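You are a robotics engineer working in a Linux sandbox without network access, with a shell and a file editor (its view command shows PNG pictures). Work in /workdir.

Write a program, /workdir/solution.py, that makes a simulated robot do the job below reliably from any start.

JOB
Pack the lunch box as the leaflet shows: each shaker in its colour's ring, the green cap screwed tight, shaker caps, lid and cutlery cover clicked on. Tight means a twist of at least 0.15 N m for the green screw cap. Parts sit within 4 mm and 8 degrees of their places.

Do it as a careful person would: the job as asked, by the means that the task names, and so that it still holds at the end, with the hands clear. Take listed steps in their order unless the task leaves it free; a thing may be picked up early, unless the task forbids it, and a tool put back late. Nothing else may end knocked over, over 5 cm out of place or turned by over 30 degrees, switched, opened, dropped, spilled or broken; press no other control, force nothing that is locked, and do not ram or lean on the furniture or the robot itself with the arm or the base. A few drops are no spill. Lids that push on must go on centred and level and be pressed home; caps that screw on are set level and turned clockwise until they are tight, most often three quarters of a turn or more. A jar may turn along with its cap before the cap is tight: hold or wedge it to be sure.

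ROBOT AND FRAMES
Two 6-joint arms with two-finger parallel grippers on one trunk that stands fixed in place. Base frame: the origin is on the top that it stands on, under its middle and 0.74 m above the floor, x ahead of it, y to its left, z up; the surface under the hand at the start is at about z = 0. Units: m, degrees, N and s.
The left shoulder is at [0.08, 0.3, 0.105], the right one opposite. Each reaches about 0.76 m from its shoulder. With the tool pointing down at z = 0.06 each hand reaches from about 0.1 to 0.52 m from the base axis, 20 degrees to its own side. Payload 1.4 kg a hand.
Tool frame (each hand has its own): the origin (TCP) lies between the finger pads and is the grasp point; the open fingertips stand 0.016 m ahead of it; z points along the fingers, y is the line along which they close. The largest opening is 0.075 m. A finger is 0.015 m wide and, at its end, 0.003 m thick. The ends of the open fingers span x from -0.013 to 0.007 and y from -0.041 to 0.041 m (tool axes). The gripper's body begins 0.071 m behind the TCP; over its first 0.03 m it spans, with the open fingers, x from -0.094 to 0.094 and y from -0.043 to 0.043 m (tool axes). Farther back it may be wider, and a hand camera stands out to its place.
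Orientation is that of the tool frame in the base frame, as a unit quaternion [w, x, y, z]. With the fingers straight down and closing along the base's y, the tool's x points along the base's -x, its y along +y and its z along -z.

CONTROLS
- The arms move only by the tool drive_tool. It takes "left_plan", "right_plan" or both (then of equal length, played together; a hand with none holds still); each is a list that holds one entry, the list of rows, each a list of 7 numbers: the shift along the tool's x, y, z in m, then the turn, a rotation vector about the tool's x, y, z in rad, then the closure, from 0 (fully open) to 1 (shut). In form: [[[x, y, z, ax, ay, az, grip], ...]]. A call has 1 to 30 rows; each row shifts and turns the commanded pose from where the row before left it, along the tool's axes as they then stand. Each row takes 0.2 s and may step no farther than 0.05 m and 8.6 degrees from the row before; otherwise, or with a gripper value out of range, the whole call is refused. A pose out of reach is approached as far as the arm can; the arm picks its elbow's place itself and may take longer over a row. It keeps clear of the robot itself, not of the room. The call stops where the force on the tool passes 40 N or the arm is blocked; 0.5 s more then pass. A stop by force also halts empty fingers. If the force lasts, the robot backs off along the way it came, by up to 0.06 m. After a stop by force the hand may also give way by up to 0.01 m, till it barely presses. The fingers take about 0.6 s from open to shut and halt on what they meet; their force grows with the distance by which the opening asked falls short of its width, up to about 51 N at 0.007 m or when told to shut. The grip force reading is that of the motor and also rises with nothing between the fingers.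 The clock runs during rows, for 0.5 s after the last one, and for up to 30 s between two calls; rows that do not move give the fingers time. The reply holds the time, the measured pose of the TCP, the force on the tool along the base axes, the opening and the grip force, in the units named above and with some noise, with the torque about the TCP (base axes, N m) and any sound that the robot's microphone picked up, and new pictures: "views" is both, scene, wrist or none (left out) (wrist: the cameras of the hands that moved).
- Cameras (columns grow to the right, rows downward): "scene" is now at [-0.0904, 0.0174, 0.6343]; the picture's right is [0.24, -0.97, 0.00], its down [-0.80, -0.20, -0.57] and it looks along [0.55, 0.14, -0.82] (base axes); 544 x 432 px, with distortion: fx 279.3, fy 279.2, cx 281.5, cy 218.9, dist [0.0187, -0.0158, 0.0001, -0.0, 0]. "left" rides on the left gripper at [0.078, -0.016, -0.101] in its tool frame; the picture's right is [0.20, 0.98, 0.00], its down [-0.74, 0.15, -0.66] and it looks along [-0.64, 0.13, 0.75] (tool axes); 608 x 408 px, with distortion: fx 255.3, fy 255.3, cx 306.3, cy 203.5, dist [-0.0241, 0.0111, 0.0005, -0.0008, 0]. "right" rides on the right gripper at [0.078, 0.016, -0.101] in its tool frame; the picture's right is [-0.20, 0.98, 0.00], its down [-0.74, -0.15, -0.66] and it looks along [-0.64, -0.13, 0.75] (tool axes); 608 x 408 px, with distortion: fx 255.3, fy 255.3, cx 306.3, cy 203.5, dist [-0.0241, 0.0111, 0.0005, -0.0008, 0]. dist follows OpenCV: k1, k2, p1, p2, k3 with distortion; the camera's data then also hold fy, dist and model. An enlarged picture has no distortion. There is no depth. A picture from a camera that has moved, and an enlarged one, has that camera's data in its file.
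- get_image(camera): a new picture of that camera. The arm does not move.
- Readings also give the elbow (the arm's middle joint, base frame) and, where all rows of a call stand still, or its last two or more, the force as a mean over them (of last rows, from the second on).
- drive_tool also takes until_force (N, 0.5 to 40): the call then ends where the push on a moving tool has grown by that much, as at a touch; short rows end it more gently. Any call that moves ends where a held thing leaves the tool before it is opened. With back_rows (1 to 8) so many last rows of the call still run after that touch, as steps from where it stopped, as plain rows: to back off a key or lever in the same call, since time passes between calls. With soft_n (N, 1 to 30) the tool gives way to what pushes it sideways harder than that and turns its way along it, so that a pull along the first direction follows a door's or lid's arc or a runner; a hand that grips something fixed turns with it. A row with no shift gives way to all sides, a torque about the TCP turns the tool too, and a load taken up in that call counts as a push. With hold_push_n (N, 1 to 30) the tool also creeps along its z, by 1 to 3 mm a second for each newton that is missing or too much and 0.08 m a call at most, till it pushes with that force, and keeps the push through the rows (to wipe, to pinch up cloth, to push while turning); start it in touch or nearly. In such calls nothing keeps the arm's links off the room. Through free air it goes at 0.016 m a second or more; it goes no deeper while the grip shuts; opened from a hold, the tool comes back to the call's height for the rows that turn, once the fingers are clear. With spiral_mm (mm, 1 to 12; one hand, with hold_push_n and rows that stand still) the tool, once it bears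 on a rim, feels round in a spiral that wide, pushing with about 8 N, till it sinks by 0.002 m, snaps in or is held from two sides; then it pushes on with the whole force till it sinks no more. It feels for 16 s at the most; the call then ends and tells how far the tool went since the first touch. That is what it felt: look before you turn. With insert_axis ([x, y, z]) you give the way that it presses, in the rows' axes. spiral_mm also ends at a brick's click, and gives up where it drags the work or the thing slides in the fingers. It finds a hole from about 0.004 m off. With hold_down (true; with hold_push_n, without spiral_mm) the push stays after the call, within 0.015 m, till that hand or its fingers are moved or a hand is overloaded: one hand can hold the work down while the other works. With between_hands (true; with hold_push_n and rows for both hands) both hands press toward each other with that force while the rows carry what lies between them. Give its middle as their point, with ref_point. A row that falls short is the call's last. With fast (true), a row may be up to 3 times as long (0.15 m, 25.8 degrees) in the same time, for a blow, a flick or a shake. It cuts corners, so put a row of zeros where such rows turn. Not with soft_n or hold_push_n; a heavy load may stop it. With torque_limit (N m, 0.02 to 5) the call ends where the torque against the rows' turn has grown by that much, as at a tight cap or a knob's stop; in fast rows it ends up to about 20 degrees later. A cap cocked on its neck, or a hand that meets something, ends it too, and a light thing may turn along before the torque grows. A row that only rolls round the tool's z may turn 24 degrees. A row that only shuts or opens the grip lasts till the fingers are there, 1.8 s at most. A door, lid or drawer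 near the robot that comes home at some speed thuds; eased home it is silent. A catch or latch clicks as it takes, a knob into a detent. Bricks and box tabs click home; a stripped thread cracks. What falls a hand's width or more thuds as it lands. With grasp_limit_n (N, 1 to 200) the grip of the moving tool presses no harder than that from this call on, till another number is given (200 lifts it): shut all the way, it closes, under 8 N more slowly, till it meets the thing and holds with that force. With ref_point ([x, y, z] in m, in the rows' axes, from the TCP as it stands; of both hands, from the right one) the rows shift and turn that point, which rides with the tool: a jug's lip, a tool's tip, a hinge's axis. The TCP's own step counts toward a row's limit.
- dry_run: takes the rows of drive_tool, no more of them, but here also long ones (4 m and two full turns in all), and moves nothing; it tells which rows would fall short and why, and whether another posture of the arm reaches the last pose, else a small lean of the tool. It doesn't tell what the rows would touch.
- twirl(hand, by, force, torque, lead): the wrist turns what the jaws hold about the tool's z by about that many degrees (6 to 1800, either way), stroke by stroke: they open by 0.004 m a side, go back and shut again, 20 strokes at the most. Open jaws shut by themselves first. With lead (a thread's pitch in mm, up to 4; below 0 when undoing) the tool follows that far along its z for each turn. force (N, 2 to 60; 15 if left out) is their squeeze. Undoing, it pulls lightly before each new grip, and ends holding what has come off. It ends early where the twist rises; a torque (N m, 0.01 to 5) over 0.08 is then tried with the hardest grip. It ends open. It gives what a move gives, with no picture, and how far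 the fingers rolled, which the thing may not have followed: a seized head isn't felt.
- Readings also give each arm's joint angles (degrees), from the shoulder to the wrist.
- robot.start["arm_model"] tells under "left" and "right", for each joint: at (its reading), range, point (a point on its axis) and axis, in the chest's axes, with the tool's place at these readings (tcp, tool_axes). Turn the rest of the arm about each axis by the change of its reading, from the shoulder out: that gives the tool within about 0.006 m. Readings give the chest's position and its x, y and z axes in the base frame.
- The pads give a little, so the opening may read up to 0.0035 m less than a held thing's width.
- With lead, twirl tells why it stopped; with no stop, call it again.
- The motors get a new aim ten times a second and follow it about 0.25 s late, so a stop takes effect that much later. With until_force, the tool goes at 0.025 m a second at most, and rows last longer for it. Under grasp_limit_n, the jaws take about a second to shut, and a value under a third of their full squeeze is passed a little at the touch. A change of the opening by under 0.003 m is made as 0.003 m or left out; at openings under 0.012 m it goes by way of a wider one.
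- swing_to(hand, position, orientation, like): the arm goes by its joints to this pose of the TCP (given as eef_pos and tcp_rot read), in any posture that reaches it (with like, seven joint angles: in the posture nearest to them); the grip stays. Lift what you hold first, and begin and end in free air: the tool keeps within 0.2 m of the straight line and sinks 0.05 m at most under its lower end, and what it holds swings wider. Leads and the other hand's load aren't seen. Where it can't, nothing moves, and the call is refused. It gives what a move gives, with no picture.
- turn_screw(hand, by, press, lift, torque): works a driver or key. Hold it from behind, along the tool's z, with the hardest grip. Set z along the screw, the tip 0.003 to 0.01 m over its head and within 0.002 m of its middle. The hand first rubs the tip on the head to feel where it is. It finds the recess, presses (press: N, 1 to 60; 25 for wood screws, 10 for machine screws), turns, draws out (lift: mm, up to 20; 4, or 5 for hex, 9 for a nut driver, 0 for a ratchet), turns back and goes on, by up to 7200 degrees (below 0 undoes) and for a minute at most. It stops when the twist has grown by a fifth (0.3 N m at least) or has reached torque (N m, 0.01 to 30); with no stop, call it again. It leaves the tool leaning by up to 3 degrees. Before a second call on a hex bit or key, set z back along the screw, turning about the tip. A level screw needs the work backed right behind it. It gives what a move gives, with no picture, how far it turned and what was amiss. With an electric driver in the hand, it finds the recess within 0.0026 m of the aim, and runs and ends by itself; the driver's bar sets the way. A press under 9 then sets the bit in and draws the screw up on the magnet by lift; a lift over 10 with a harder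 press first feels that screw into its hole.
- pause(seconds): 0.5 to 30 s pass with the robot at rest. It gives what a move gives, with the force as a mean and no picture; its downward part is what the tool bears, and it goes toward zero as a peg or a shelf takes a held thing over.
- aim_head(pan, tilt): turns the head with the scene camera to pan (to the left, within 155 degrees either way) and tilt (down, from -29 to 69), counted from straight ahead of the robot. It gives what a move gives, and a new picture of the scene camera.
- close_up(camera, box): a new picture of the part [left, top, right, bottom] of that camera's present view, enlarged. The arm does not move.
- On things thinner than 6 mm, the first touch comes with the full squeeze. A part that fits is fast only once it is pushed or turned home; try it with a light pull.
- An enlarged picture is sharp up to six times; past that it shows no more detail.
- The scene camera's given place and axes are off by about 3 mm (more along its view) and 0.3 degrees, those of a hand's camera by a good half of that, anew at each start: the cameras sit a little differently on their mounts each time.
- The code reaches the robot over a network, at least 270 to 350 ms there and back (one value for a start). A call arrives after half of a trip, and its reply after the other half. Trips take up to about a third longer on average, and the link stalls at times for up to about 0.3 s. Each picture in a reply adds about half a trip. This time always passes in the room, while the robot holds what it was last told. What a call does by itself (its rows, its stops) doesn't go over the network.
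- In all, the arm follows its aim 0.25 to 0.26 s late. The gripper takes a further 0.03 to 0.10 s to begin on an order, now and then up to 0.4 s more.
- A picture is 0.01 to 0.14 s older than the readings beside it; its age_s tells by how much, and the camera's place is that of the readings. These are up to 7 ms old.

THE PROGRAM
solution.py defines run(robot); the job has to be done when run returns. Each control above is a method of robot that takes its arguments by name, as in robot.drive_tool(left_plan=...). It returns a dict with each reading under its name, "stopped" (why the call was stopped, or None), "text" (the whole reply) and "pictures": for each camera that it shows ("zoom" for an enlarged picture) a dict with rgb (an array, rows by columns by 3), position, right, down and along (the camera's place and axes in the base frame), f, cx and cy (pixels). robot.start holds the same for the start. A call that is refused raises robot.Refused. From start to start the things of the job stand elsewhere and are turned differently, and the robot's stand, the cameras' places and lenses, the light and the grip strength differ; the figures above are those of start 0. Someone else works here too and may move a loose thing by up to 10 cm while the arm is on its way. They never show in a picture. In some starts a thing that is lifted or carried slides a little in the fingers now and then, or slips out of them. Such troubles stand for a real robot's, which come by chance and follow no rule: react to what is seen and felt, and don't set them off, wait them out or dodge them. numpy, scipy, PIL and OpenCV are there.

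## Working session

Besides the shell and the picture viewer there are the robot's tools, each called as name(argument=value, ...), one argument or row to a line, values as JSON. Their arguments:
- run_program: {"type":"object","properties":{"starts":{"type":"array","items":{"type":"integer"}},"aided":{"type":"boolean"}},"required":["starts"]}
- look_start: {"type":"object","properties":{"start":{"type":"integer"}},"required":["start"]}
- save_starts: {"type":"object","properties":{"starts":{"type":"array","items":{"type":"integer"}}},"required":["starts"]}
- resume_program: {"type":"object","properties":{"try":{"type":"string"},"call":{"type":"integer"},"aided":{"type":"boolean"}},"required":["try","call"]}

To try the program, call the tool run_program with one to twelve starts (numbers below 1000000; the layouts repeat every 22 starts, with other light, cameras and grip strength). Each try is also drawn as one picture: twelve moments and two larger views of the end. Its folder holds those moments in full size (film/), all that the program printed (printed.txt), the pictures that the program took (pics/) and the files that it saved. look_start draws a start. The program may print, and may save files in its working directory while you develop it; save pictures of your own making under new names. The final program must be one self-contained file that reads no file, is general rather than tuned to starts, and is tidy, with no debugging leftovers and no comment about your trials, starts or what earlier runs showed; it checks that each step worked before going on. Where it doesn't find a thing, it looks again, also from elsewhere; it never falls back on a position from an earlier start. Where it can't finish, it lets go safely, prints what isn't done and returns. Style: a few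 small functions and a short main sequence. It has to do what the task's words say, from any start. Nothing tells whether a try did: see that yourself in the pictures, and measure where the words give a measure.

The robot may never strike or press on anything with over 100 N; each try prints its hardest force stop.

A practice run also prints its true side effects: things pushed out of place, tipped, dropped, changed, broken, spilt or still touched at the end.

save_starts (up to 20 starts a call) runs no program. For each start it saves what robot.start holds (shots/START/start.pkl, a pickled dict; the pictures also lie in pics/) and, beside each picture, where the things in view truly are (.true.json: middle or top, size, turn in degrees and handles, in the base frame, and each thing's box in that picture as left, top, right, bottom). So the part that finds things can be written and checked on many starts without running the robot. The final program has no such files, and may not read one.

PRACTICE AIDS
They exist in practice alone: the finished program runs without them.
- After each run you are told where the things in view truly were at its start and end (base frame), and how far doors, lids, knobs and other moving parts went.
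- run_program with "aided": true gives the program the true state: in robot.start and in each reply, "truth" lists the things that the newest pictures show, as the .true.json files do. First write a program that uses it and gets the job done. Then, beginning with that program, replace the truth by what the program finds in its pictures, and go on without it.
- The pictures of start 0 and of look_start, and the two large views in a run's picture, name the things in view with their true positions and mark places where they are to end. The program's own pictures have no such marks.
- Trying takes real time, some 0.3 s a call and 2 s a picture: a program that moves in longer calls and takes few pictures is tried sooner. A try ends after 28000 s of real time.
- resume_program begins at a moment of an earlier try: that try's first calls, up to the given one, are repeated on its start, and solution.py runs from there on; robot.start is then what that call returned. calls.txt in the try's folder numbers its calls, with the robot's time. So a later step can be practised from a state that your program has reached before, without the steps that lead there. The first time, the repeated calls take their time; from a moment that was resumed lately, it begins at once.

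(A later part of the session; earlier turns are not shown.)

```bash
cd /workdir; ls; ls runs | tail -20; wc -l src/*.py dev/*.py; for s in 1 5 9; do echo "=== $s"; cat runs/014_start$s/log.txt | cut -c1-220 | head -120; done
```

```text
dev
pics
runs
shots
solution.py
src
start0
tmp
008_start2
008_start3
008_start5
008_start6
008_start7
008_start9
009_start0
009_start4
009_start8
010_start8
011_start8
012_start0
012_start1
012_start16
012_start2
012_start4
013_start1
014_start1
014_start5
014_start9
   57 src/a_geometry.py
  117 src/b_solids.py
  105 src/c_parts.py
  189 src/d_fit.py
   82 src/e_kin.py
   68 src/f_search.py
  151 src/g_arm.py
   86 src/h_scene.py
   80 src/i_route.py
   92 src/j_calibrate.py
   50 src/k_plan.py
   91 src/l_moves.py
   72 dev/harness.py
   49 dev/kin.py
   27 dev/lib.py
   30 dev/mont.py
   13 dev/rect.py
   41 dev/util.py
   32 dev/x.py
 1432 total
=== 1
== checkpoint survey call 24 t 36.4 cpu 16
left 93 0.39 [10.58  0.69 -3.53 -0.13 -0.13 -0.6   1.95  0.55 -3.93  0.06  0.04 -0.49  1.65 -3.49 -0.2  -0.06  0.01]
left 97 0.37 [10.78  0.43 -4.52 -0.12 -0.15 -0.81  2.24  0.58 -3.96  0.05  0.12 -0.58  1.74 -3.41 -0.23 -0.03  0.04]
right 95 0.55 [11.72  2.33 -1.75  0.57  0.08 -0.69  1.73  2.08  0.14  0.05  0.36  1.01 -0.22  0.26 -0.09 -0.01 -0.08]
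right 95 0.54 [12.08  3.07 -1.74  0.58  0.15 -0.72  1.84  2.14  0.16  0.05  0.39  0.94 -0.38  0.03 -0.2   0.01 -0.06]
box 1.5 [ 3.4  3.1 -0.3  0.6]
lid 1.5 [ 6.4 12.9  0.   1. ]
long divider 7.0 [ 3.1  2.1 -0.  -0.2]
short divider 7.0 [ 3.8  2.9  0.  -0.2]
ice pack 1.5 [ 4.4  1.6 -0.1 -0.3]
frittata 1 1.5 [ 5.2  1.1 -1.7  0.4]
frittata 2 1.5 [ 3.3  2.6 -0.2 -0.1]
tomato 1 1.5 [ 4.2  3.3 -2.   0. ]
tomato 2 1.5 [5.3 3.5 0.9 0. ]
tomato 3 1.5 [ 4.3  1.8 -1.7  0. ]
pot 1.5 [3.3 2.8 0.1 0. ]
salt shaker 1.5 [5.3 1.6 0.  0. ]
pepper shaker 1.5 [3.1 3.1 0.4 0. ]
green cap 1.5 [4.  0.3 0.1 0. ]
white cap 1.5 [ 4.5  3.5 -0.   0. ]
black cap 1.5 [4.4 1.7 0.1 0. ]
spoon 1.5 [ 3.   4.7 -0.8  0.3]
fork 1.5 [ 2.6  5.5 -0.6 -0.6]
== checkpoint calibrated call 79 t 234.1 cpu 48
--- long divider 0.7 ('left', 0) # 79
locate long divider 0.82 277 [ 1.   0.7 -0.1  0.2 -0.   0.5]
grasp long divider [ 0.1  1.5 -2.  -0.1 -0.2 -0.3] 6.9
opening 2.4 3
in hand long divider 0.97 102 [-0.  -0.  -0.   0.   0.2  0. ]
locate box 0.95 203 [-0.2  0.5  0.7 -0.1 -0.1 -0.1]
hover [ 0.5  0.2 49.7  0.2  0.  -0.2] 14.7
  down 40.27506346083987 [ 0.1 -0.7 40.7  0.1  0.2  0. ]
  down 31.275063460839867 [ 0.5  0.1 33.6  0.5 -0.   0. ]
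  down 12 [-0.3  1.1 20.6  0.7  0.4  0. ]
  down 3 [-0.8  1.5 20.1  1.3  0.6  0.3]
  down -1.5 [-1.3  1.8 19.8  1.5  0.8  0.5]
locate box 0.81 188 [-0.7 -0.2  0.8 -0.1 -0.1  0.3]
seen 0.46 [ 0.2 -0.2 19.9  2.   1.  -0.8] true [  9.9  16.5   4.  178. ]
== checkpoint long divider call 105 t 307.5 cpu 49
--- short divider 0.4 ('left', 0) # 105
locate short divider 0.86 144 [ 2.4  0.3  0.  -0.  -0.   0.8]
grasp short divider [ 0.9  0.7 -3.5  0.4 -0.1 -0.2] 7.0
opening 2.4 3
in hand short divider 0.71 176 [-0.6 -0.7  0.   0.2 -0.2 -0.1]
locate box 0.5 282 [-0.1  0.1 -0.4 -0.   0.   0. ]
hover [ 0.1 -0.2 66.2 -0.  -0.1 -0.2] 9.7
  down 56.82773491558159 [-0.9  0.1 56.8  0.3  0.  -0.2]
  down 47.82773491558159 [-1.2 -0.5 47.3  0.3  0.  -0.2]
  down 12 [-1.8 -0.4 23.4  0.3  0.2 -0.2]
  down 3 [-1.3 -0.6 22.5  0.3 -0.5 -0.2]
  down -1.5 [-1.1 -0.6 21.7  0.2 -1.  -0.2]
locate box 0.47 271 [ 0.2 -0.9  1.  -0.   0.   0.4]
seen 0.79 [-0.2  0.  22.  -2.1 -0.9  0.5] true [ -0.1  -1.   20.  -90. ]
== checkpoint short divider call 125 t 352.7 cpu 50
--- frittata 1 38.2 ('left', 24) # 125
locate frittata 1 0.99 122 [ 1.6  0.2  0.9 -0.4  0.7 -0.4]
grasp frittata 1 [ 3.9 -0.5  3.6 -0.7  0.7  0.4] 16.8
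opening 41.5 43
in hand frittata 1 0.92 88 [-1.3  0.   0.5  0.3 -1.2 -0. ]
locate box 0.82 128 [-0.6  1.2 -0.7 -0.2 -0.   0.1]
hover [-0.1 -0.5 67.7 -0.   0.   0.1] -1.9
  down 58.71867707786238 [-1.4 -1.3 57.4 -0.1  0.4  0. ]
  down 49.71867707786238 [-0.1 -1.  48.9  0.   0.3  0.1]
#141 left hand out of reach, approached as far as the arm can: row 6 (row 6: the arm would meet the robot's body; short by 0.003 m and 0.0 degrees)
  down 12 [-1.1 -1.4 35.1  0.   0.3  0.1]
#142 left hand out of reach, approached as far as the arm can: row 2 (row 2: the arm would meet the robot's body; short by 0.003 m and 0.0 degrees)
  down 3 [-1.  -1.5 35.   0.   0.3  0.1]
  down -1.5 [-1.1 -1.5 34.9  0.   0.3  0.1]
locate box 0.74 140 [-0.5 -0.7 -0.2 -0.1  0.   0.1]
seen 0.26 [-3.9 -1.9 33.8 -0.5  0.1  0.3] true [-79.3 -41.9   4.    1. ]
== checkpoint frittata 1 call 146 t 397.1 cpu 51
--- frittata 2 10.8 ('left', 0) # 146
locate frittata 2 0.95 94 [ 1.5 -0.7 -1.6  0.3 -1.   0.1]
grasp frittata 2 [  3.3  -2.5 -38.4   0.1   0.1   0.1] 17.2
opening 0.0 43
TROUBLE the fingers missed the frittata 2
--- frittata 2 10.8 ('left', 0) # 154
locate frittata 2 0.96 94 [ 0.5 -0.1 -0.7  0.4 -0.6 -0.1]
grasp frittata 2 [  2.8  -1.1 -39.   -0.    0.1   0.2] 17.0
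opening 0.0 43
TROUBLE the fingers missed the frittata 2
--- frittata 2 10.8 ('left', 0) # 162
locate frittata 2 0.94 94 [ 0.1 -0.   0.4 -0.2 -0.3  0.1]
grasp frittata 2 [  2.2  -1.5 -38.9  -0.1   0.4   0.3] 16.9
opening 0.0 43
TROUBLE the fingers missed the frittata 2
--- ice pack 18.8 ('left', 12) # 170
locate ice pack 0.92 149 [ 0.3  0.5 -0.5  0.  -0.   0.1]
grasp ice pack [ -7.9  -1.5 -38.5   0.    0.3   0.1] 20.0
opening 0.0 46
TROUBLE the fingers missed the ice pack
--- ice pack 18.8 ('left', 12) # 178
locate ice pack 0.93 149 [-0.1  0.  -0.5  0.  -0.   0.1]
grasp ice pack [ -7.1  -3.  -34.8   0.1   0.3  -0.1] 20.0
opening 0.0 46
TROUBLE the fingers missed the ice pack
--- ice pack 18.8 ('left', 12) # 188
locate ice pack 0.95 149 [-0.   0.2 -0.4  0.  -0.   0. ]
grasp ice pack [ -5.7  -4.3 -35.8   0.5   0.4  -0.2] 20.0
opening 0.0 46
TROUBLE the fingers missed the ice pack
--- tomato 1 4.1 ('left', 0) # 197
locate tomato 1 1.0 43 [ 1.5 -0.6 -4.8 -0.  -0.  -0. ]
grasp tomato 1 [  1.8  -0.4 -35.4   0.    0.3   0.2] 7.2
opening 0.0 24
TROUBLE the fingers missed the tomato 1
--- tomato 1 4.2 ('left', 0) # 207
locate tomato 1 1.0 44 [ 1.5 -0.4 -2.6 -0.   0.  -0. ]
grasp tomato 1 [  5.5  -1.1 -25.6   0.    1.1   0.2] 4.6
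opening 0.0 24
TROUBLE the fingers missed the tomato 1
--- tomato 1 6.0 ('left', 0) # 220
locate tomato 1 1.0 44 [ 0.7 -0.2 -1.9  0.   0.  -0. ]
grasp tomato 1 [  4.9  -0.1 -25.8  -0.2   1.    0.1] 2.7
opening 1.0 24
TROUBLE the fingers missed the tomato 1
--- tomato 2 7.7 ('left', 12) # 233
locate tomato 2 1.0 45 [-0.5 -3.  -2.1  0.  -0.  -0. ]
grasp tomato 2 [ -3.6  -4.2 -21.4   2.2   1.3  -0.4] 1.8
opening 0.0 24
=== 5
== checkpoint survey call 24 t 35.6 cpu 17
left 106 0.53 [ 1.9   3.13 -1.29 -0.99 -0.33 -0.48  1.   -2.21 -3.3   0.07  0.21  0.11 -0.52  0.43 -0.18 -0.06 -0.04]
left 108 0.51 [ 1.97  3.06 -0.74 -1.01 -0.28 -0.36  0.88 -2.21 -3.31  0.07  0.19  0.15 -0.54  0.4  -0.17 -0.08 -0.06]
#78 right hand out of reach, approached as far as the arm can: row 4 (row 4: the arm would meet the other arm; short by 0.015 m and 5.0 degrees)
right 106 0.46 [ 8.46  1.5  -4.03  0.2  -0.32 -0.76  1.99 -0.2  -1.14  0.08  0.42  0.42  2.08  0.21 -0.17  0.13  0.07]
right 106 0.46 [ 8.31  1.51 -3.26  0.2  -0.18 -0.74  1.96 -0.18 -1.12  0.07  0.47  0.39  1.96  0.38 -0.16  0.13  0.07]
box 1.5 [-3.1  2.5  2.6 -0.2]
lid 1.5 [-3.6  6.   0.2 -0.1]
long divider 7.0 [-3.2  3.6  0.  -0.1]
short divider 7.0 [-3.   3.3 -0.  -0.1]
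ice pack 1.5 [-0.   1.8  0.1 -0.3]
frittata 1 1.5 [-0.3  3.9 -1.6  0.3]
frittata 2 1.5 [-1.8  3.8  0.5 -0.4]
tomato 1 1.5 [-1.1  1.4  3.   0. ]
tomato 2 1.5 [-0.8  3.   0.6  0. ]
tomato 3 1.5 [-0.6  3.1  0.4  0. ]
pot 1.5 [ 0.6  2.8 -0.   0. ]
salt shaker 1.5 [-1.3  3.2  0.2  0. ]
pepper shaker 1.5 [-0.4  3.3  0.2  0. ]
green cap 1.5 [-1.1  4.  -0.   0. ]
white cap 1.5 [-0.7  3.4 -0.   0. ]
black cap 1.5 [-3.2  7.2 -0.   0. ]
spoon 1.5 [-1.   4.5 -0.2  0.5]
fork 1.5 [-1.8  5.5 -0.2  0.3]
== checkpoint calibrated call 79 t 216.4 cpu 45
--- long divider 0.5 ('left', 0) # 79
#80 right hand out of reach, approached as far as the arm can: row 3 (row 3: the arm would meet the other arm; short by 0.019 m and 8.0 degrees)
#82 left hand out of reach, approached as far as the arm can: row 21 (row 21: the arm would meet the other arm; short by 0.019 m and 4.0 degrees)
locate long divider 0.94 165 [-2.7 -0.5 -0.5  0.  -0.   0.2]
#92 left hand out of reach, approached as far as the arm can: row 1 (row 1: the arm would meet the other arm; short by 0.01 m and 1.0 degrees)
grasp long divider [ 132.2  -35.4 -114.9   -9.9   -1.1  -31.9] 6.5
opening 0.0 3
#94 left hand out of reach, approached as far as the arm can: row 7 (row 7: joint 4 at its end (1 is at the shoulder); short by 0.008 m and 0.0 degrees)
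#95 left hand out of reach, approached as far as the arm can: row 11 (row 11: the arm would meet the other arm; short by 0.008 m and 4.0 degrees)
in hand long divider 0.02 138 [ 0.1 -0.1  0.   0.1  0.3  0.1]
locate box 0.82 270 [ 0.8  1.4 -0.4  0.  -0.1  0.1]
#97 left hand out of reach, approached as far as the arm can: row 1 (row 1: the arm would meet the other arm; short by 0.042 m and 4.0 degrees)
hover [223.   67.5  70.3  -0.3 -12.8   0.3] 11.0
#103 left hand out of reach, approached as far as the arm can: row 1 (row 1: the arm would meet the other arm; short by 0.004 m and 1.0 degrees)
  down 39.99999999999999 [222.9  67.6  70.3  -0.3 -13.    0.3]
#104 left hand out of reach, approached as far as the arm can: row 1 (row 1: the arm would meet the other arm; short by 0.003 m and 0.0 degrees)
  down 30.999999999999993 [222.8  67.6  70.3  -0.3 -13.    0.3]
#105 left hand out of reach, approached as far as the arm can: row 1 (row 1: the arm would meet the other arm; short by 0.004 m and 1.0 degrees)
  down 12 [222.7  67.5  70.3  -0.3 -13.    0.3]
#106 left hand out of reach, approached as far as the arm can: row 1 (row 1: the arm would meet the other arm; short by 0.003 m and 0.0 degrees)
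  down 3 [222.7  67.4  70.3  -0.3 -13.    0.3]
#107 left hand out of reach, approached as far as the arm can: row 1 (row 1: the arm would meet the other arm; short by 0.003 m and 0.0 degrees)
  down -1.5 [222.4  67.1  70.3  -0.5 -13.    0.3]
#109 left hand out of reach, approached as far as the arm can: row 1 (row 1: the arm would meet the other arm; short by 0.012 m and 1.0 degrees)
locate box 0.77 282 [ 1.5 -0.7 -0.2  0.2 -0.1 -0. ]
seen 0.01 [222.8  67.   70.4  -0.5 -12.8   0.6] true [-211.8   29.     6.    75. ]
== checkpoint long divider call 110 t 282.0 cpu 46
--- short divider 3.4 ('left', 0) # 110
#111 left hand out of reach, approached as far as the arm can: row 7 (row 7: the arm would meet the other arm; short by 0.02 m and 8.0 degrees)
locate short divider 0.98 124 [-1.2  0.1 -0.   0.   0.   0.4]
#120 left hand out of reach, approached as far as the arm can: row 1 (row 1: the arm would meet the other arm; short by 0.009 m and 1.0 degrees)
grasp short divider [  43.5  -44.2 -162.8  -10.6   -7.1  -69.7] 7.0
opening 0.0 3
#122 left hand out of reach, approached as far as the arm can: row 1 (row 1: joint 4 at its end (1 is at the shoulder); short by 0.006 m and 0.0 degrees)
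#123 left hand out of reach, approached as far as the arm can: row 3 (row 3: the arm would meet the other arm; short by 0.021 m and 2.0 degrees)
in hand short divider 0.05 169 [ 0.2 -0.3  0.   0.3  0.6  0. ]
locate box 0.67 176 [-0.4 -1.1  0.2  0.  -0.   1.6]
#125 left hand out of reach, approached as far as the arm can: row 1 (row 1: joint 4 at its end (1 is at the shoulder); short by 0.012 m and 1.0 degrees)
hover [-24.6 248.9  60.5  17.1  -9.5  55.3] 17.5
  down 40.000030063841166 [-21.3 231.9  47.   15.1  -8.2  55.1]
#132 left hand out of reach, approached as far as the arm can: row 4 (row 4: the arm would meet the other arm; short by 0.003 m and 1.0 degrees)
  down 31.000030063841166 [-16.3 222.9  38.6  13.7  -7.9  55.3]
#133 left hand out of reach, approached as far as the arm can: row 1 (row 1: the arm would meet the other arm; short by 0.004 m and 1.0 degrees)
  down 12 [-16.2 223.4  38.7  13.8  -8.   55.2]
#134 left hand out of reach, approached as far as the arm can: row 1 (row 1: the arm would meet the other arm; short by 0.004 m and 1.0 degrees)
  down 3 [-16.1 223.5  38.7  13.8  -8.   55.2]
#135 left hand out of reach, approached as far as the arm can: row 1 (row 1: the arm would meet the other arm; short by 0.003 m and 1.0 degrees)
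  down -1.5 [-16.1 223.6  38.7  13.8  -8.   55.2]
#137 left hand out of reach, approached as far as the arm can: row 6 (row 6: joint 4 at its end (1 is at the shoulder); short by 0.014 m and 1.0 degrees)
locate box failed 0.0 0
seen 0.15 [-15.8 223.1  38.6  13.4  -8.3  57. ] true [-169.1   17.2    6.    75. ]
== checkpoint short divider call 138 t 326.5 cpu 47
--- frittata 1 9.0 ('left', 24) # 138
#139 left hand out of reach, approached as far as the arm can: row 5 (row 5: the arm would meet the other arm; short by 0.028 m and 2.0 degrees)
locate frittata 1 failed 0.0 0
TROUBLE the frittata 1 is not where it was
--- frittata 2 0.2 ('left', 0) # 140
#141 left hand out of reach, approached as far as the arm can: row 3 (row 3: joint 4 at its end (1 is at the shoulder); short by 0.009 m and 2.0 degrees)
locate frittata 2 failed 0.0 0
TROUBLE the frittata 2 is not where it was
--- ice pack 142.7 ('right', 45) # 142
--- tomato 1 0.7 ('left', 0) # 142
#143 left hand out of reach, approached as far as the arm can: row 1 (row 1: joint 4 at its end (1 is at the shoulder); short by 0.038 m and 1.0 degrees)
locate tomato 1 failed 0.0 0
TROUBLE the tomato 1 is not where it was
--- tomato 2 1.4 ('left', 12) # 144
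#145 left hand out of reach, approached as far as the arm can: row 3 (row 3: joint 4 at its end (1 is at the shoulder); short by 0.029 m and 5.0 degrees)
locate tomato 2 failed 0.0 0
TROUBLE the tomato 2 is not where it was
--- tomato 3 4.8 ('left', 0) # 146
#147 left hand out of reach, approached as far as the arm can: row 6 (row 6: joint 4 at its end (1 is at the shoulder); short by 0.004 m and 4.0 degrees)
locate tomato 3 failed 0.0 0
TROUBLE the tomato 3 is not where it was
--- pepper shaker 2.7 ('left', 0) # 148
#149 left hand out of reach, approached as far as the arm can: row 4 (row 4: the arm would meet the other arm; short by 0.034 m and 0.0 degrees)
locate pepper shaker failed 0.0 0
TROUBLE the pepper shaker is not where it was
--- salt shaker 0.0 ('left', 0) # 150
locate salt shaker failed 0.0 0
TROUBLE the salt shaker is not where it was
--- pot 2.6 ('right', 24) # 152
#153 left hand out of reach, approached as far as the arm can: row 4 (row 4: joint 4 at its end (1 is at the shoulder); short by 0.016 m and 2.0 degrees)
#154 right hand out of reach, approached as far as the arm can: row 4 (row 4: the arm can't take that pose from this posture; short by 0.02 m and 3.0 degrees)
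locate pot failed 0.0 0
TROUBLE the pot is not where it was
=== 9
== checkpoint survey call 24 t 36.0 cpu 16
left 78 0.42 [-2.05  3.49  0.75 -0.36 -0.3   0.23 -1.73 -0.21  0.75  0.04  0.42  1.08  2.59 -0.51  0.07 -0.13 -0.26]
left 80 0.43 [-2.34  3.73  0.77 -0.38 -0.4   0.31 -1.88 -0.22  0.67  0.04  0.44  1.1   2.27 -0.66  0.05 -0.13 -0.26]
right 77 0.61 [17.58 -0.36 -4.23  0.36 -0.24  0.18  2.47  0.18 -1.19  0.06  0.48  0.92 -0.07 -1.75  0.11 -0.06 -0.14]
right 80 0.63 [17.56 -0.28 -4.68  0.38 -0.05 -0.04  2.71  0.23 -1.22  0.05  0.42  0.77 -0.03 -2.03  0.1  -0.02 -0.09]
box 1.5 [3.4 5.3 0.2 0.2]
lid 1.5 [0.3 3.6 0.  0.5]
cover 1.5 [ 1.5  3.7  0.1 -0.4]
long divider 7.0 [2.2 3.8 0.  0.1]
short divider 7.0 [2.3 3.8 0.  0.1]
ice pack 1.5 [ 3.   1.9 -0.   0.2]
frittata 1 1.5 [ 4.6  2.7 -3.1 -0.8]
frittata 2 1.5 [ 3.9  2.8 -2.   0.4]
tomato 1 1.5 [3.8 3.  2.9 0. ]
tomato 2 1.5 [2.7 3.4 1.4 0. ]
tomato 3 1.5 [2.6 3.4 4.3 0. ]
pot 1.5 [2.3 4.2 2.6 0. ]
salt shaker 1.5 [2.3 4.6 0.1 0. ]
pepper shaker 1.5 [ 2.8  2.5 -0.1  0. ]
green cap 1.5 [ 2.9  3.1 -0.   0. ]
white cap 1.5 [3.1 2.8 0.1 0. ]
black cap 1.5 [ 4.3  1.2 -0.1  0. ]
spoon 1.5 [ 2.5  3.8 -0.3  0.4]
fork 1.5 [ 2.1  4.4 -0.2 -0.2]
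== checkpoint calibrated call 81 t 229.8 cpu 45
--- long divider 0.7 ('left', 0) # 81
locate long divider 0.97 309 [-2.5  1.   0.2 -0.1  0.  -0.2]
grasp long divider [ 0.1 -1.3 -1.2  0.2  0.3 -0.1] 7.2
opening 2.4 3
in hand long divider 0.97 115 [ 0.  -0.1 -0.1  0.2  0.  -0.2]
locate box 0.93 192 [ 2.  -0.1 -0.  -0.1 -0.1  0.1]
hover [ 0.7  0.8 48.8  0.3  0.2 -0.1] 14.7
  down 40.0 [-0.1 -0.4 40.5 -0.1  0.3  0.3]
  down 31.0 [ 0.1  0.4 34.4  0.2  0.3  0.3]
  down 12 [-0.   0.6 21.2  0.4  0.3  0.3]
  down 3 [-0.2  0.9 20.8  0.9  0.5  0.5]
  down -1.5 [-0.4  1.1 20.7  1.2  0.5  0.6]
locate box 0.92 188 [ 0.2 -0.6  0.4 -0.1 -0.1  0.1]
seen 0.94 [-0.9 -0.2 20.7  0.6  0.5  0.6] true [ 5. -1.  4. -1.]
== checkpoint long divider call 108 t 301.2 cpu 46
--- short divider 0.4 ('left', 0) # 108
locate short divider 0.98 209 [-1.4  1.5 -0.   0.   0.  -0.1]
grasp short divider [-0.8 -2.9 -1.4  0.5  0.1  0.1] 7.0
opening 2.2 3
in hand short divider 0.94 170 [ 0.1  0.3  0.1  0.4 -0.4 -0.1]
locate box 0.82 283 [-0.4  0.2  0.  -0.1 -0.   0. ]
hover [-0.2 -0.  66.7 -0.2 -0.   0.1] 9.7
  down 57.70716995141784 [ 0.4 -0.2 58.3 -0.1 -0.   0.1]
  down 48.70716995141784 [-0.  -0.2 49.4 -0.1 -0.   0.1]
  down 12 [-0.3  0.2 26.6  0.1 -0.   0.1]
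  down 3 [ 1.3  0.5 23.3  0.1 -0.7  0.1]
  down -1.5 [ 1.6  0.9 22.   0.3 -0.9  0.1]
locate box 0.79 273 [ 0.2 -0.9  0.6 -0.1  0.   0. ]
seen 0.97 [-0.1 -0.1 22.1 -3.6 -0.9 -0.8] true [-1.  0. 20. 90.]
== checkpoint short divider call 132 t 350.3 cpu 46
--- frittata 1 25.1 ('left', 0) # 132
locate frittata 1 0.99 122 [1.  1.3 3.3 0.6 0.9 0.7]
Traceback (most recent call last):
  File "/workdir/dev/harness.py", line 54, in run
    try: fn(R)
         ~~^^^
  File "solution.py", line 21, in run
    fetch(scene,part,hold); o,tool,rise=deliver(scene,part,hold,box,off); let_go(scene,part,hold,box,rise)
    ~~~~~^^^^^^^^^^^^^^^^^
  File "/workdir/src/l_moves.py", line 44, in fetch
    arm.land(shift(z=rise) @ tool, 1.5)
             ~~~~~~~~~~~~~~^~~~~~
ValueError: matmul: Input operand 1 does not have enough dimensions (has 0, gufunc core with signature (n?,k),(k,m?)->(n?,m?) requires 1)
```

```bash
cd /workdir; cat src/a_geometry.py src/b_solids.py src/c_parts.py
```

```text
"""Packs the lunch box as its leaflet shows. Lengths are in mm, angles in degrees; a pose is a 4 x 4 matrix."""
from collections import namedtuple
from functools import lru_cache

import cv2
import numpy as np
from numpy.linalg import inv, norm
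from scipy.optimize import least_squares
from scipy.spatial import ConvexHull
from scipy.spatial.transform import Rotation

cv2.setNumThreads(1)


# ---------------------------------------------------------------- poses

def pose(shift=(0, 0, 0), turn=(0, 0, 0)):
    """The pose with this shift and this rotation vector."""
    result = np.eye(4)
    result[:3, :3] = cv2.Rodrigues(np.radians(np.asarray(turn, float)))[0]
    result[:3, 3] = shift
    return result


def shift(x=0.0, y=0.0, z=0.0):
    return pose((x, y, z))


def turn(x=0.0, y=0.0, z=0.0):
    return pose(turn=(x, y, z))


def twist(of):
    """The shift and the rotation vector of a pose, as six numbers."""
    return np.r_[of[:3, 3], Rotation.from_matrix(of[:3, :3]).as_rotvec(degrees=True)]


def carried(by, points):
    return np.asarray(points, float) @ by[:3, :3].T + by[:3, 3]


def heading(vector):
    return np.degrees(np.arctan2(vector[1], vector[0]))


def wrapped(angle, period=360.0):
    return (angle + period / 2) % period - period / 2


def lean(of):
    """The angle between a pose's z axis and the upright."""
    return np.degrees(np.arccos(np.clip(of[2, 2], -1, 1)))


def level(of, z=None):
    """The upright pose at the same place and with the same heading."""
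    return pose((of[0, 3], of[1, 3], of[2, 3] if z is None else z), (0, 0, heading(of[:, 0])))
# ---------------------------------------------------------------- solids

def block(length, width, low, high, x=0.0, y=0.0):
    return np.array([(x + i * length / 2, y + j * width / 2, z) for i in (-1, 1) for j in (-1, 1) for z in (low, high)])


def lathe(profile, x=0.0, y=0.0, sides=24):
    """The points of a round body, from pairs of radius and height."""
    angle = np.arange(sides) * 2 * np.pi / sides
    return np.vstack([np.c_[x + r * np.cos(angle), y + r * np.sin(angle), np.full(sides, z)] for r, z in profile])


def drum(radius, low, high, x=0.0, y=0.0):
    return lathe([(radius, low), (radius, high)], x, y)


def globe(radius):
    return lathe([(radius * np.cos(a), radius * np.sin(a)) for a in np.radians(np.arange(-81, 82, 18))], sides=20)


def rounded(length, width, low, high, radius, x=0.0, y=0.0):
    """A block with all edges rounded."""
    corners = block(length - 2 * radius, width - 2 * radius, low + radius, high - radius, x, y)
    bulge = lathe([(radius * np.cos(a), radius * np.sin(a)) for a in np.radians([-90, -60, -30, 0, 30, 60, 90])], sides=12)
    return (corners[:, None] + bulge).reshape(-1, 3)


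class Solid:
    """A convex body of one colour, less a convex hollow that opens where it meets the body's faces."""

    def __init__(self, colour, points, hollow=None):
        self.colour = colour
        self.points = np.asarray(points, float)
        self.middle = (self.points.min(0) + self.points.max(0)) / 2
        self.radius = norm(self.points - self.middle, axis=1).max()
        hulls = [ConvexHull(p) for p in (points, hollow) if p is not None]
        self.planes = [np.unique(hull.equations.round(5), axis=0) for hull in hulls]
        self.edges = np.concatenate([self._edges(hull) for hull in hulls])
        if hollow is not None:
            outer, inner = self.planes
            self.planes[1] = inner[norm(inner[:, None] - outer, axis=2).min(1) > 1e-3]

    @staticmethod
    def _edges(hull):
        """For each edge: its two ends and the normals of its two faces."""
        face, corner = np.nonzero(hull.neighbors > np.arange(len(hull.neighbors))[:, None])
        ends = [hull.points[hull.simplices[face, (corner + k) % 3]] for k in (1, 2)]
        normals = [hull.equations[face, :3], hull.equations[hull.neighbors[face, corner], :3]]
        return np.stack(ends + normals, 1)[(normals[0] * normals[1]).sum(1) < 0.9999]

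    @staticmethod
    def _span(planes, eye, rays):
        """Where rays enter and leave a convex hull, and the faces there."""
        slope = rays @ planes[:, :3].T
        reach = -(planes[:, :3] @ eye + planes[:, 3]) / np.where(slope == 0, 1e-12, slope)
        enter, leave = np.where(slope < 0, reach, -np.inf), np.where(slope >= 0, reach, np.inf)
        return enter.max(1), leave.min(1), planes[enter.argmax(1), :3], -planes[leave.argmin(1), :3]

    def hit(self, eye, rays):
        """How far unit rays go to this solid (infinite where they miss it), and its normal there."""
        depth, normal = np.full(len(rays), np.inf), np.zeros((len(rays), 3))
        way = self.middle - eye
        near = way @ way - (rays @ way) ** 2 < self.radius ** 2
        if near.any():
            enter, leave, facing, _ = self._span(self.planes[0], eye, rays[near])
            if len(self.planes) > 1:
                first, last, _, inner = self._span(self.planes[1], eye, rays[near])
                through = (first <= enter + 0.01) & (last > enter)
                enter, facing = np.where(through, last, enter), np.where(through[:, None], inner, facing)
            depth[near], normal[near] = np.where((enter < leave - 0.01) & (enter > 0), enter, np.inf), facing
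        return depth, normal

    def distance(self, points):
        """How far points lie outside this solid, at the least."""
        outside = [(points @ planes[:, :3].T + planes[:, 3]).max(-1) for planes in self.planes]
        return outside[0] if len(outside) == 1 else np.maximum(outside[0], -outside[1])

    def rim(self, count):
        """Points round the footprint: their places, their outward normals, and the solid's bottom and top there."""
        corners = self.points[ConvexHull(self.points[:, :2]).vertices, :2]
        sides = np.roll(corners, -1, 0) - corners
        lengths = norm(sides, axis=1)
        ends = np.sqrt(lengths).cumsum()
        mark = (np.arange(count) + 0.5) * ends[-1] / count
        side = np.searchsorted(ends, mark)
        places = corners[side] + sides[side] * (1 - (ends[side] - mark) / np.sqrt(lengths[side]))[:, None]
        normals = sides[side, ::-1] * (1, -1) / lengths[side, None]
        spans = [self._span(self.planes[0], np.r_[point, 0], np.array([[0, 0, 1.0]]))[:2] for point in places - 1.2 * normals]
        return places, normals, np.array(spans)[..., 0]


def cast(bodies, eye, rays):
    """Traces unit rays to bodies (pairs of solids and pose). Gives depth, colour name and normal for each ray."""
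    depth, colour, normal = np.full(len(rays), np.inf), np.full(len(rays), 'wood', 'U8'), np.zeros((len(rays), 3))
    for solids, at in bodies:
        own_eye, own_rays = carried(inv(at), eye), rays @ at[:3, :3]
        for solid in solids:
            reach, facing = solid.hit(own_eye, own_rays)
            nearer = reach < depth
            depth[nearer], colour[nearer], normal[nearer] = reach[nearer], solid.colour, facing[nearer] @ at[:3, :3].T
    return depth, colour, normal


def clearance(points, margins, bodies):
    """For each set of points: how far all of them keep from the table and from the bodies, beyond their margins."""
    gaps = points[..., 2] - margins + 8
    low, high = (points - margins[:, None]).min((0, 1)) - 20, (points + margins[:, None]).max((0, 1)) + 20
    for solids, at in bodies:
        for solid in solids:
            corners = carried(at, solid.points)
            if (corners.min(0) > high).any() or (corners.max(0) < low).any():
                continue
            near = ((points - carried(at, solid.middle)) ** 2).sum(-1) < (solid.radius + margins + 20) ** 2
            if near.any():
                apart = solid.distance(carried(inv(at), points[near])) - np.broadcast_to(margins, near.shape)[near]
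                gaps[near] = np.minimum(gaps[near], apart)
    return np.minimum(gaps.min(-1), 20)
# ---------------------------------------------------------------- parts

# For each colour: its tint less that of the table's wood, and how much that varies.
COLOURS = {
    'wood': ((0, 0, 0), (0.45, 0.04, 0.06)),
    'teal': ((-0.5, -0.85, 0.27), (0.6, 0.22, 0.08)),
    'white': ((0.25, -0.12, 0.21), (0.3, 0.04, 0.05)),
    'black': ((-1.3, -0.08, 0.17), (0.3, 0.1, 0.1)),
    'steel': ((-0.27, -0.11, 0.18), (0.2, 0.04, 0.05)),
    'green': ((-0.33, -0.55, -0.65), (0.4, 0.12, 0.2)),
    'orange': ((-0.29, 0.43, -0.58), (0.4, 0.08, 0.2)),
    'tomato': ((-0.33, 0.18, -1.2), (0.4, 0.06, 0.3)),
    'blue': ((-0.15, -0.62, 0.65), (0.4, 0.14, 0.12)),
    'yellow': ((-0.1, 0.02, -0.39), (0.3, 0.1, 0.11)),
    'amber': ((-0.69, 0.1, -0.6), (0.3, 0.05, 0.18)),
    'slate': ((-0.23, -0.21, 0.47), (0.35, 0.06, 0.06)),
    'walnut': ((-1.0, 0.18, -0.15), (0.3, 0.06, 0.08)),
    'oak': ((-0.4, 0.06, -0.12), (0.3, 0.05, 0.08)),
    'robot': ((-1.2, -0.1, 0.2), (0.4, 0.1, 0.1)),
}


class Kind:
    """A kind of thing, with its origin under its middle and x along its length.

    It looks the same after a turn by `period` (0: round). The first `telling` solids are those to search for, in
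    steps of `step`, at the height `foot`; a find needs that `merit`. Each of the `holds` is a heading, a place along
    it and the width across it there; the fingers reach down to the height `tips` and close with `force`."""

    def __init__(self, solids, period, step, telling=1, merit=0.45, foot=0, holds=(), tips=0, force=25):
        self.solids, self.period, self.step, self.merit, self.foot = solids, period, step, merit, foot
        self.holds, self.tips, self.force, self.soft = holds, tips, force, force < 5
        self.rims = [(solid.colour, *solid.rim(32 // telling)) for solid in solids[:telling]]
        self.hem = np.concatenate([np.c_[places, spans[:, k]] for _, places, _, spans in self.rims for k in (0, 1)])
        self.points = np.concatenate([solid.points for solid in solids])
        self.radius, self.height = norm(self.points[:, :2], axis=1).max(), self.points[:, 2].max()


def ring(colour, bore, x):
    """A ring on the box's floor, with its lead-in."""
    return [Solid(colour, drum(bore + 3, FLOOR, 11.1, x, ROW), drum(bore, FLOOR, 11.1, x, ROW)),
            Solid(colour, drum(bore + 3, 11.1, 13.3, x, ROW), lathe([(bore, 11.1), (bore + 2.8, 13.3)], x, ROW))]


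def slot(angle, wall):
    """The two ribs on a wall of the box that take a divider."""
    profile = ((2, FLOOR), (5, FLOOR), (2, 35.5), (5, 39.5), (4.2, 39.5))
    return [Solid('teal', carried(turn(z=angle), [(x, side * y, z) for x in (wall - 5, wall) for y, z in profile])) for side in (-1, 1)]


def shaker(colour):
    solids = [Solid(colour, drum(10, 0, 35.5)), Solid('steel', lathe([(8.1, 35.5), (8.1, 40.5), (7, 42.7)]))]
    return Kind(solids, 0, 2.5, 2, holds=[(0, 0, 20)], tips=19)


def shaker_cap(colour):
    return Kind([Solid(colour, lathe([(11.8, 0), (11.8, 11), (7, 11.8)]))], 0, 2.5, holds=[(0, 0, 23.6)], tips=2.5)


def cutlery(colour, head):
    solids = [Solid(colour, rounded(93, 9, 0, 8, 2.2, -21)), Solid(colour, head)]
    return Kind(solids, 360, 3, 2, foot=12, holds=[(0, -5, 9), (180, 5, 9)], tips=1, force=20)


def divider(length, notch, places):
    solids = [Solid('white', block(length, 3, 0, 36), block(4, 3, notch, notch + 18))]
    return Kind(solids, 180, 5, foot=6, holds=[(0, x, 3) for x in places], tips=20)


FLOOR, ROW = 3, 35.75
POT_X, SALT_X, PEPPER_X, SEATS_X = 28.6, 66.6, 95.3, (22.9, 55.8, 88.7)
BOX = Kind([Solid('teal', block(226, 146, 0, 42), block(220, 140, FLOOR, 42)),
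            *ring('white', 10.75, SALT_X), *ring('black', 10.75, PEPPER_X), *ring('teal', 20.75, POT_X),
            *slot(0, 110), *slot(90, 70), *slot(180, 110), *slot(270, 70),
            *(Solid('teal', drum(11, FLOOR, 5.5, x, -ROW), drum(8, FLOOR, 5.5, x, -ROW)) for x in SEATS_X)], 360, 9)
LID = Kind([Solid('teal', block(233.5, 153.5, 0, 25)),
            Solid('teal', np.r_[block(149.5, 55.5, 25, 35.8), block(145.3, 51.3, 38, 38)], block(144.5, 50.5, 25, 38)),
            Solid('teal', block(144.5, 2.6, 25, 34.3))], 180, 9, holds=[(0, 0, 55.5)], tips=27, force=50)
COVER = Kind([Solid('white', block(157, 62.6, 0, 9)), Solid('white', block(48.5, 11.4, 9, 20))], 180, 5,
             holds=[(0, 0, 12), (90, 0, 50)], tips=11)
LONG_DIVIDER, SHORT_DIVIDER = divider(219, 18, [0]), divider(139, 0, [-18, 28])
ICE_PACK = Kind([Solid('blue', rounded(92, 46, 0, 36, 4))], 180, 5, holds=[(0, 0, 46)], tips=21, force=20)
FRITTATA = Kind([Solid('yellow', rounded(43, 43, 0, 30, 2.5))], 90, 4, holds=[(0, 0, 43)], tips=15, force=3)
TOMATO = Kind([Solid('tomato', globe(12) + (0, 0, 12))], 0, 2.5, holds=[(0, 0, 24)], tips=6, force=3)
POT = Kind([Solid('amber', drum(20, 0, 34)), Solid('white', lathe([(17.2, 34), (17.2, 42.7), (16, 44)]), drum(14, 34, 44))],
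           0, 2.5, 2, holds=[(0, 0, 40)], tips=19, force=15)
SALT, PEPPER, WHITE_CAP, BLACK_CAP = shaker('white'), shaker('black'), shaker_cap('white'), shaker_cap('black')
GREEN_CAP = Kind([Solid('green', lathe([(21.2, 0), (21.2, 11.7), (18.3, 15.3)]))], 0, 3, holds=[(0, 0, 43)], tips=2.5)
SPOON = cutlery('green', lathe([(6, 0.2), (10, 6)]) * (2.17, 1, 1) + (46, 0, 0))
FORK = cutlery('orange', np.r_[block(31.5, 20, 1, 3.5, 51.75), block(1, 9, 1, 3.5, 25.5)])

LEAFLET = Kind([Solid('teal', carried(turn(y=30), block(0.6, 94.5, 13, 75, -0.3, -150))),
                Solid('white', [(x, y, z) for x, z in ((0, 0), (151, 262), (186, 0)) for y in (-213, 213)])], 360, 8)
BOARD = Kind([Solid('walnut', block(240, 226, 0, 10)), Solid('yellow', block(214, 200, 10, 40))], 180, 9, merit=0.2)
TRAY = Kind([Solid('slate', block(146, 62, 0, 6))], 180, 6)
DISH = Kind([Solid('white', block(163, 46, 0, 6))], 180, 5)
RACK = Kind([Solid('oak', block(100, 15, 0, 19, 0, y)) for y in (-31, -13, 13, 31)], 180, 5)
REST = Kind([Solid('oak', block(10, 86, 0, 12, x)) for x in (-42, 42)], 180, 5)
RACKED = Kind([Solid('white', block(219, 3, 6, 42, 0, 22)), Solid('white', block(139, 3, 6, 42, 0, -22)), *RACK.solids], 360, 5, 2)

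THINGS = {'leaflet': LEAFLET, 'box': BOX, 'lid': LID, 'cover': COVER, 'rack': RACK, 'long divider': LONG_DIVIDER,
          'short divider': SHORT_DIVIDER, 'board': BOARD, 'tray': TRAY, 'dish': DISH, 'ice pack': ICE_PACK,
          'frittata 1': FRITTATA, 'frittata 2': FRITTATA, 'tomato 1': TOMATO, 'tomato 2': TOMATO, 'tomato 3': TOMATO,
          'pot': POT, 'salt shaker': SALT, 'pepper shaker': PEPPER, 'green cap': GREEN_CAP, 'white cap': WHITE_CAP,
          'black cap': BLACK_CAP, 'spoon': SPOON, 'fork': FORK, 'rest': REST}
```

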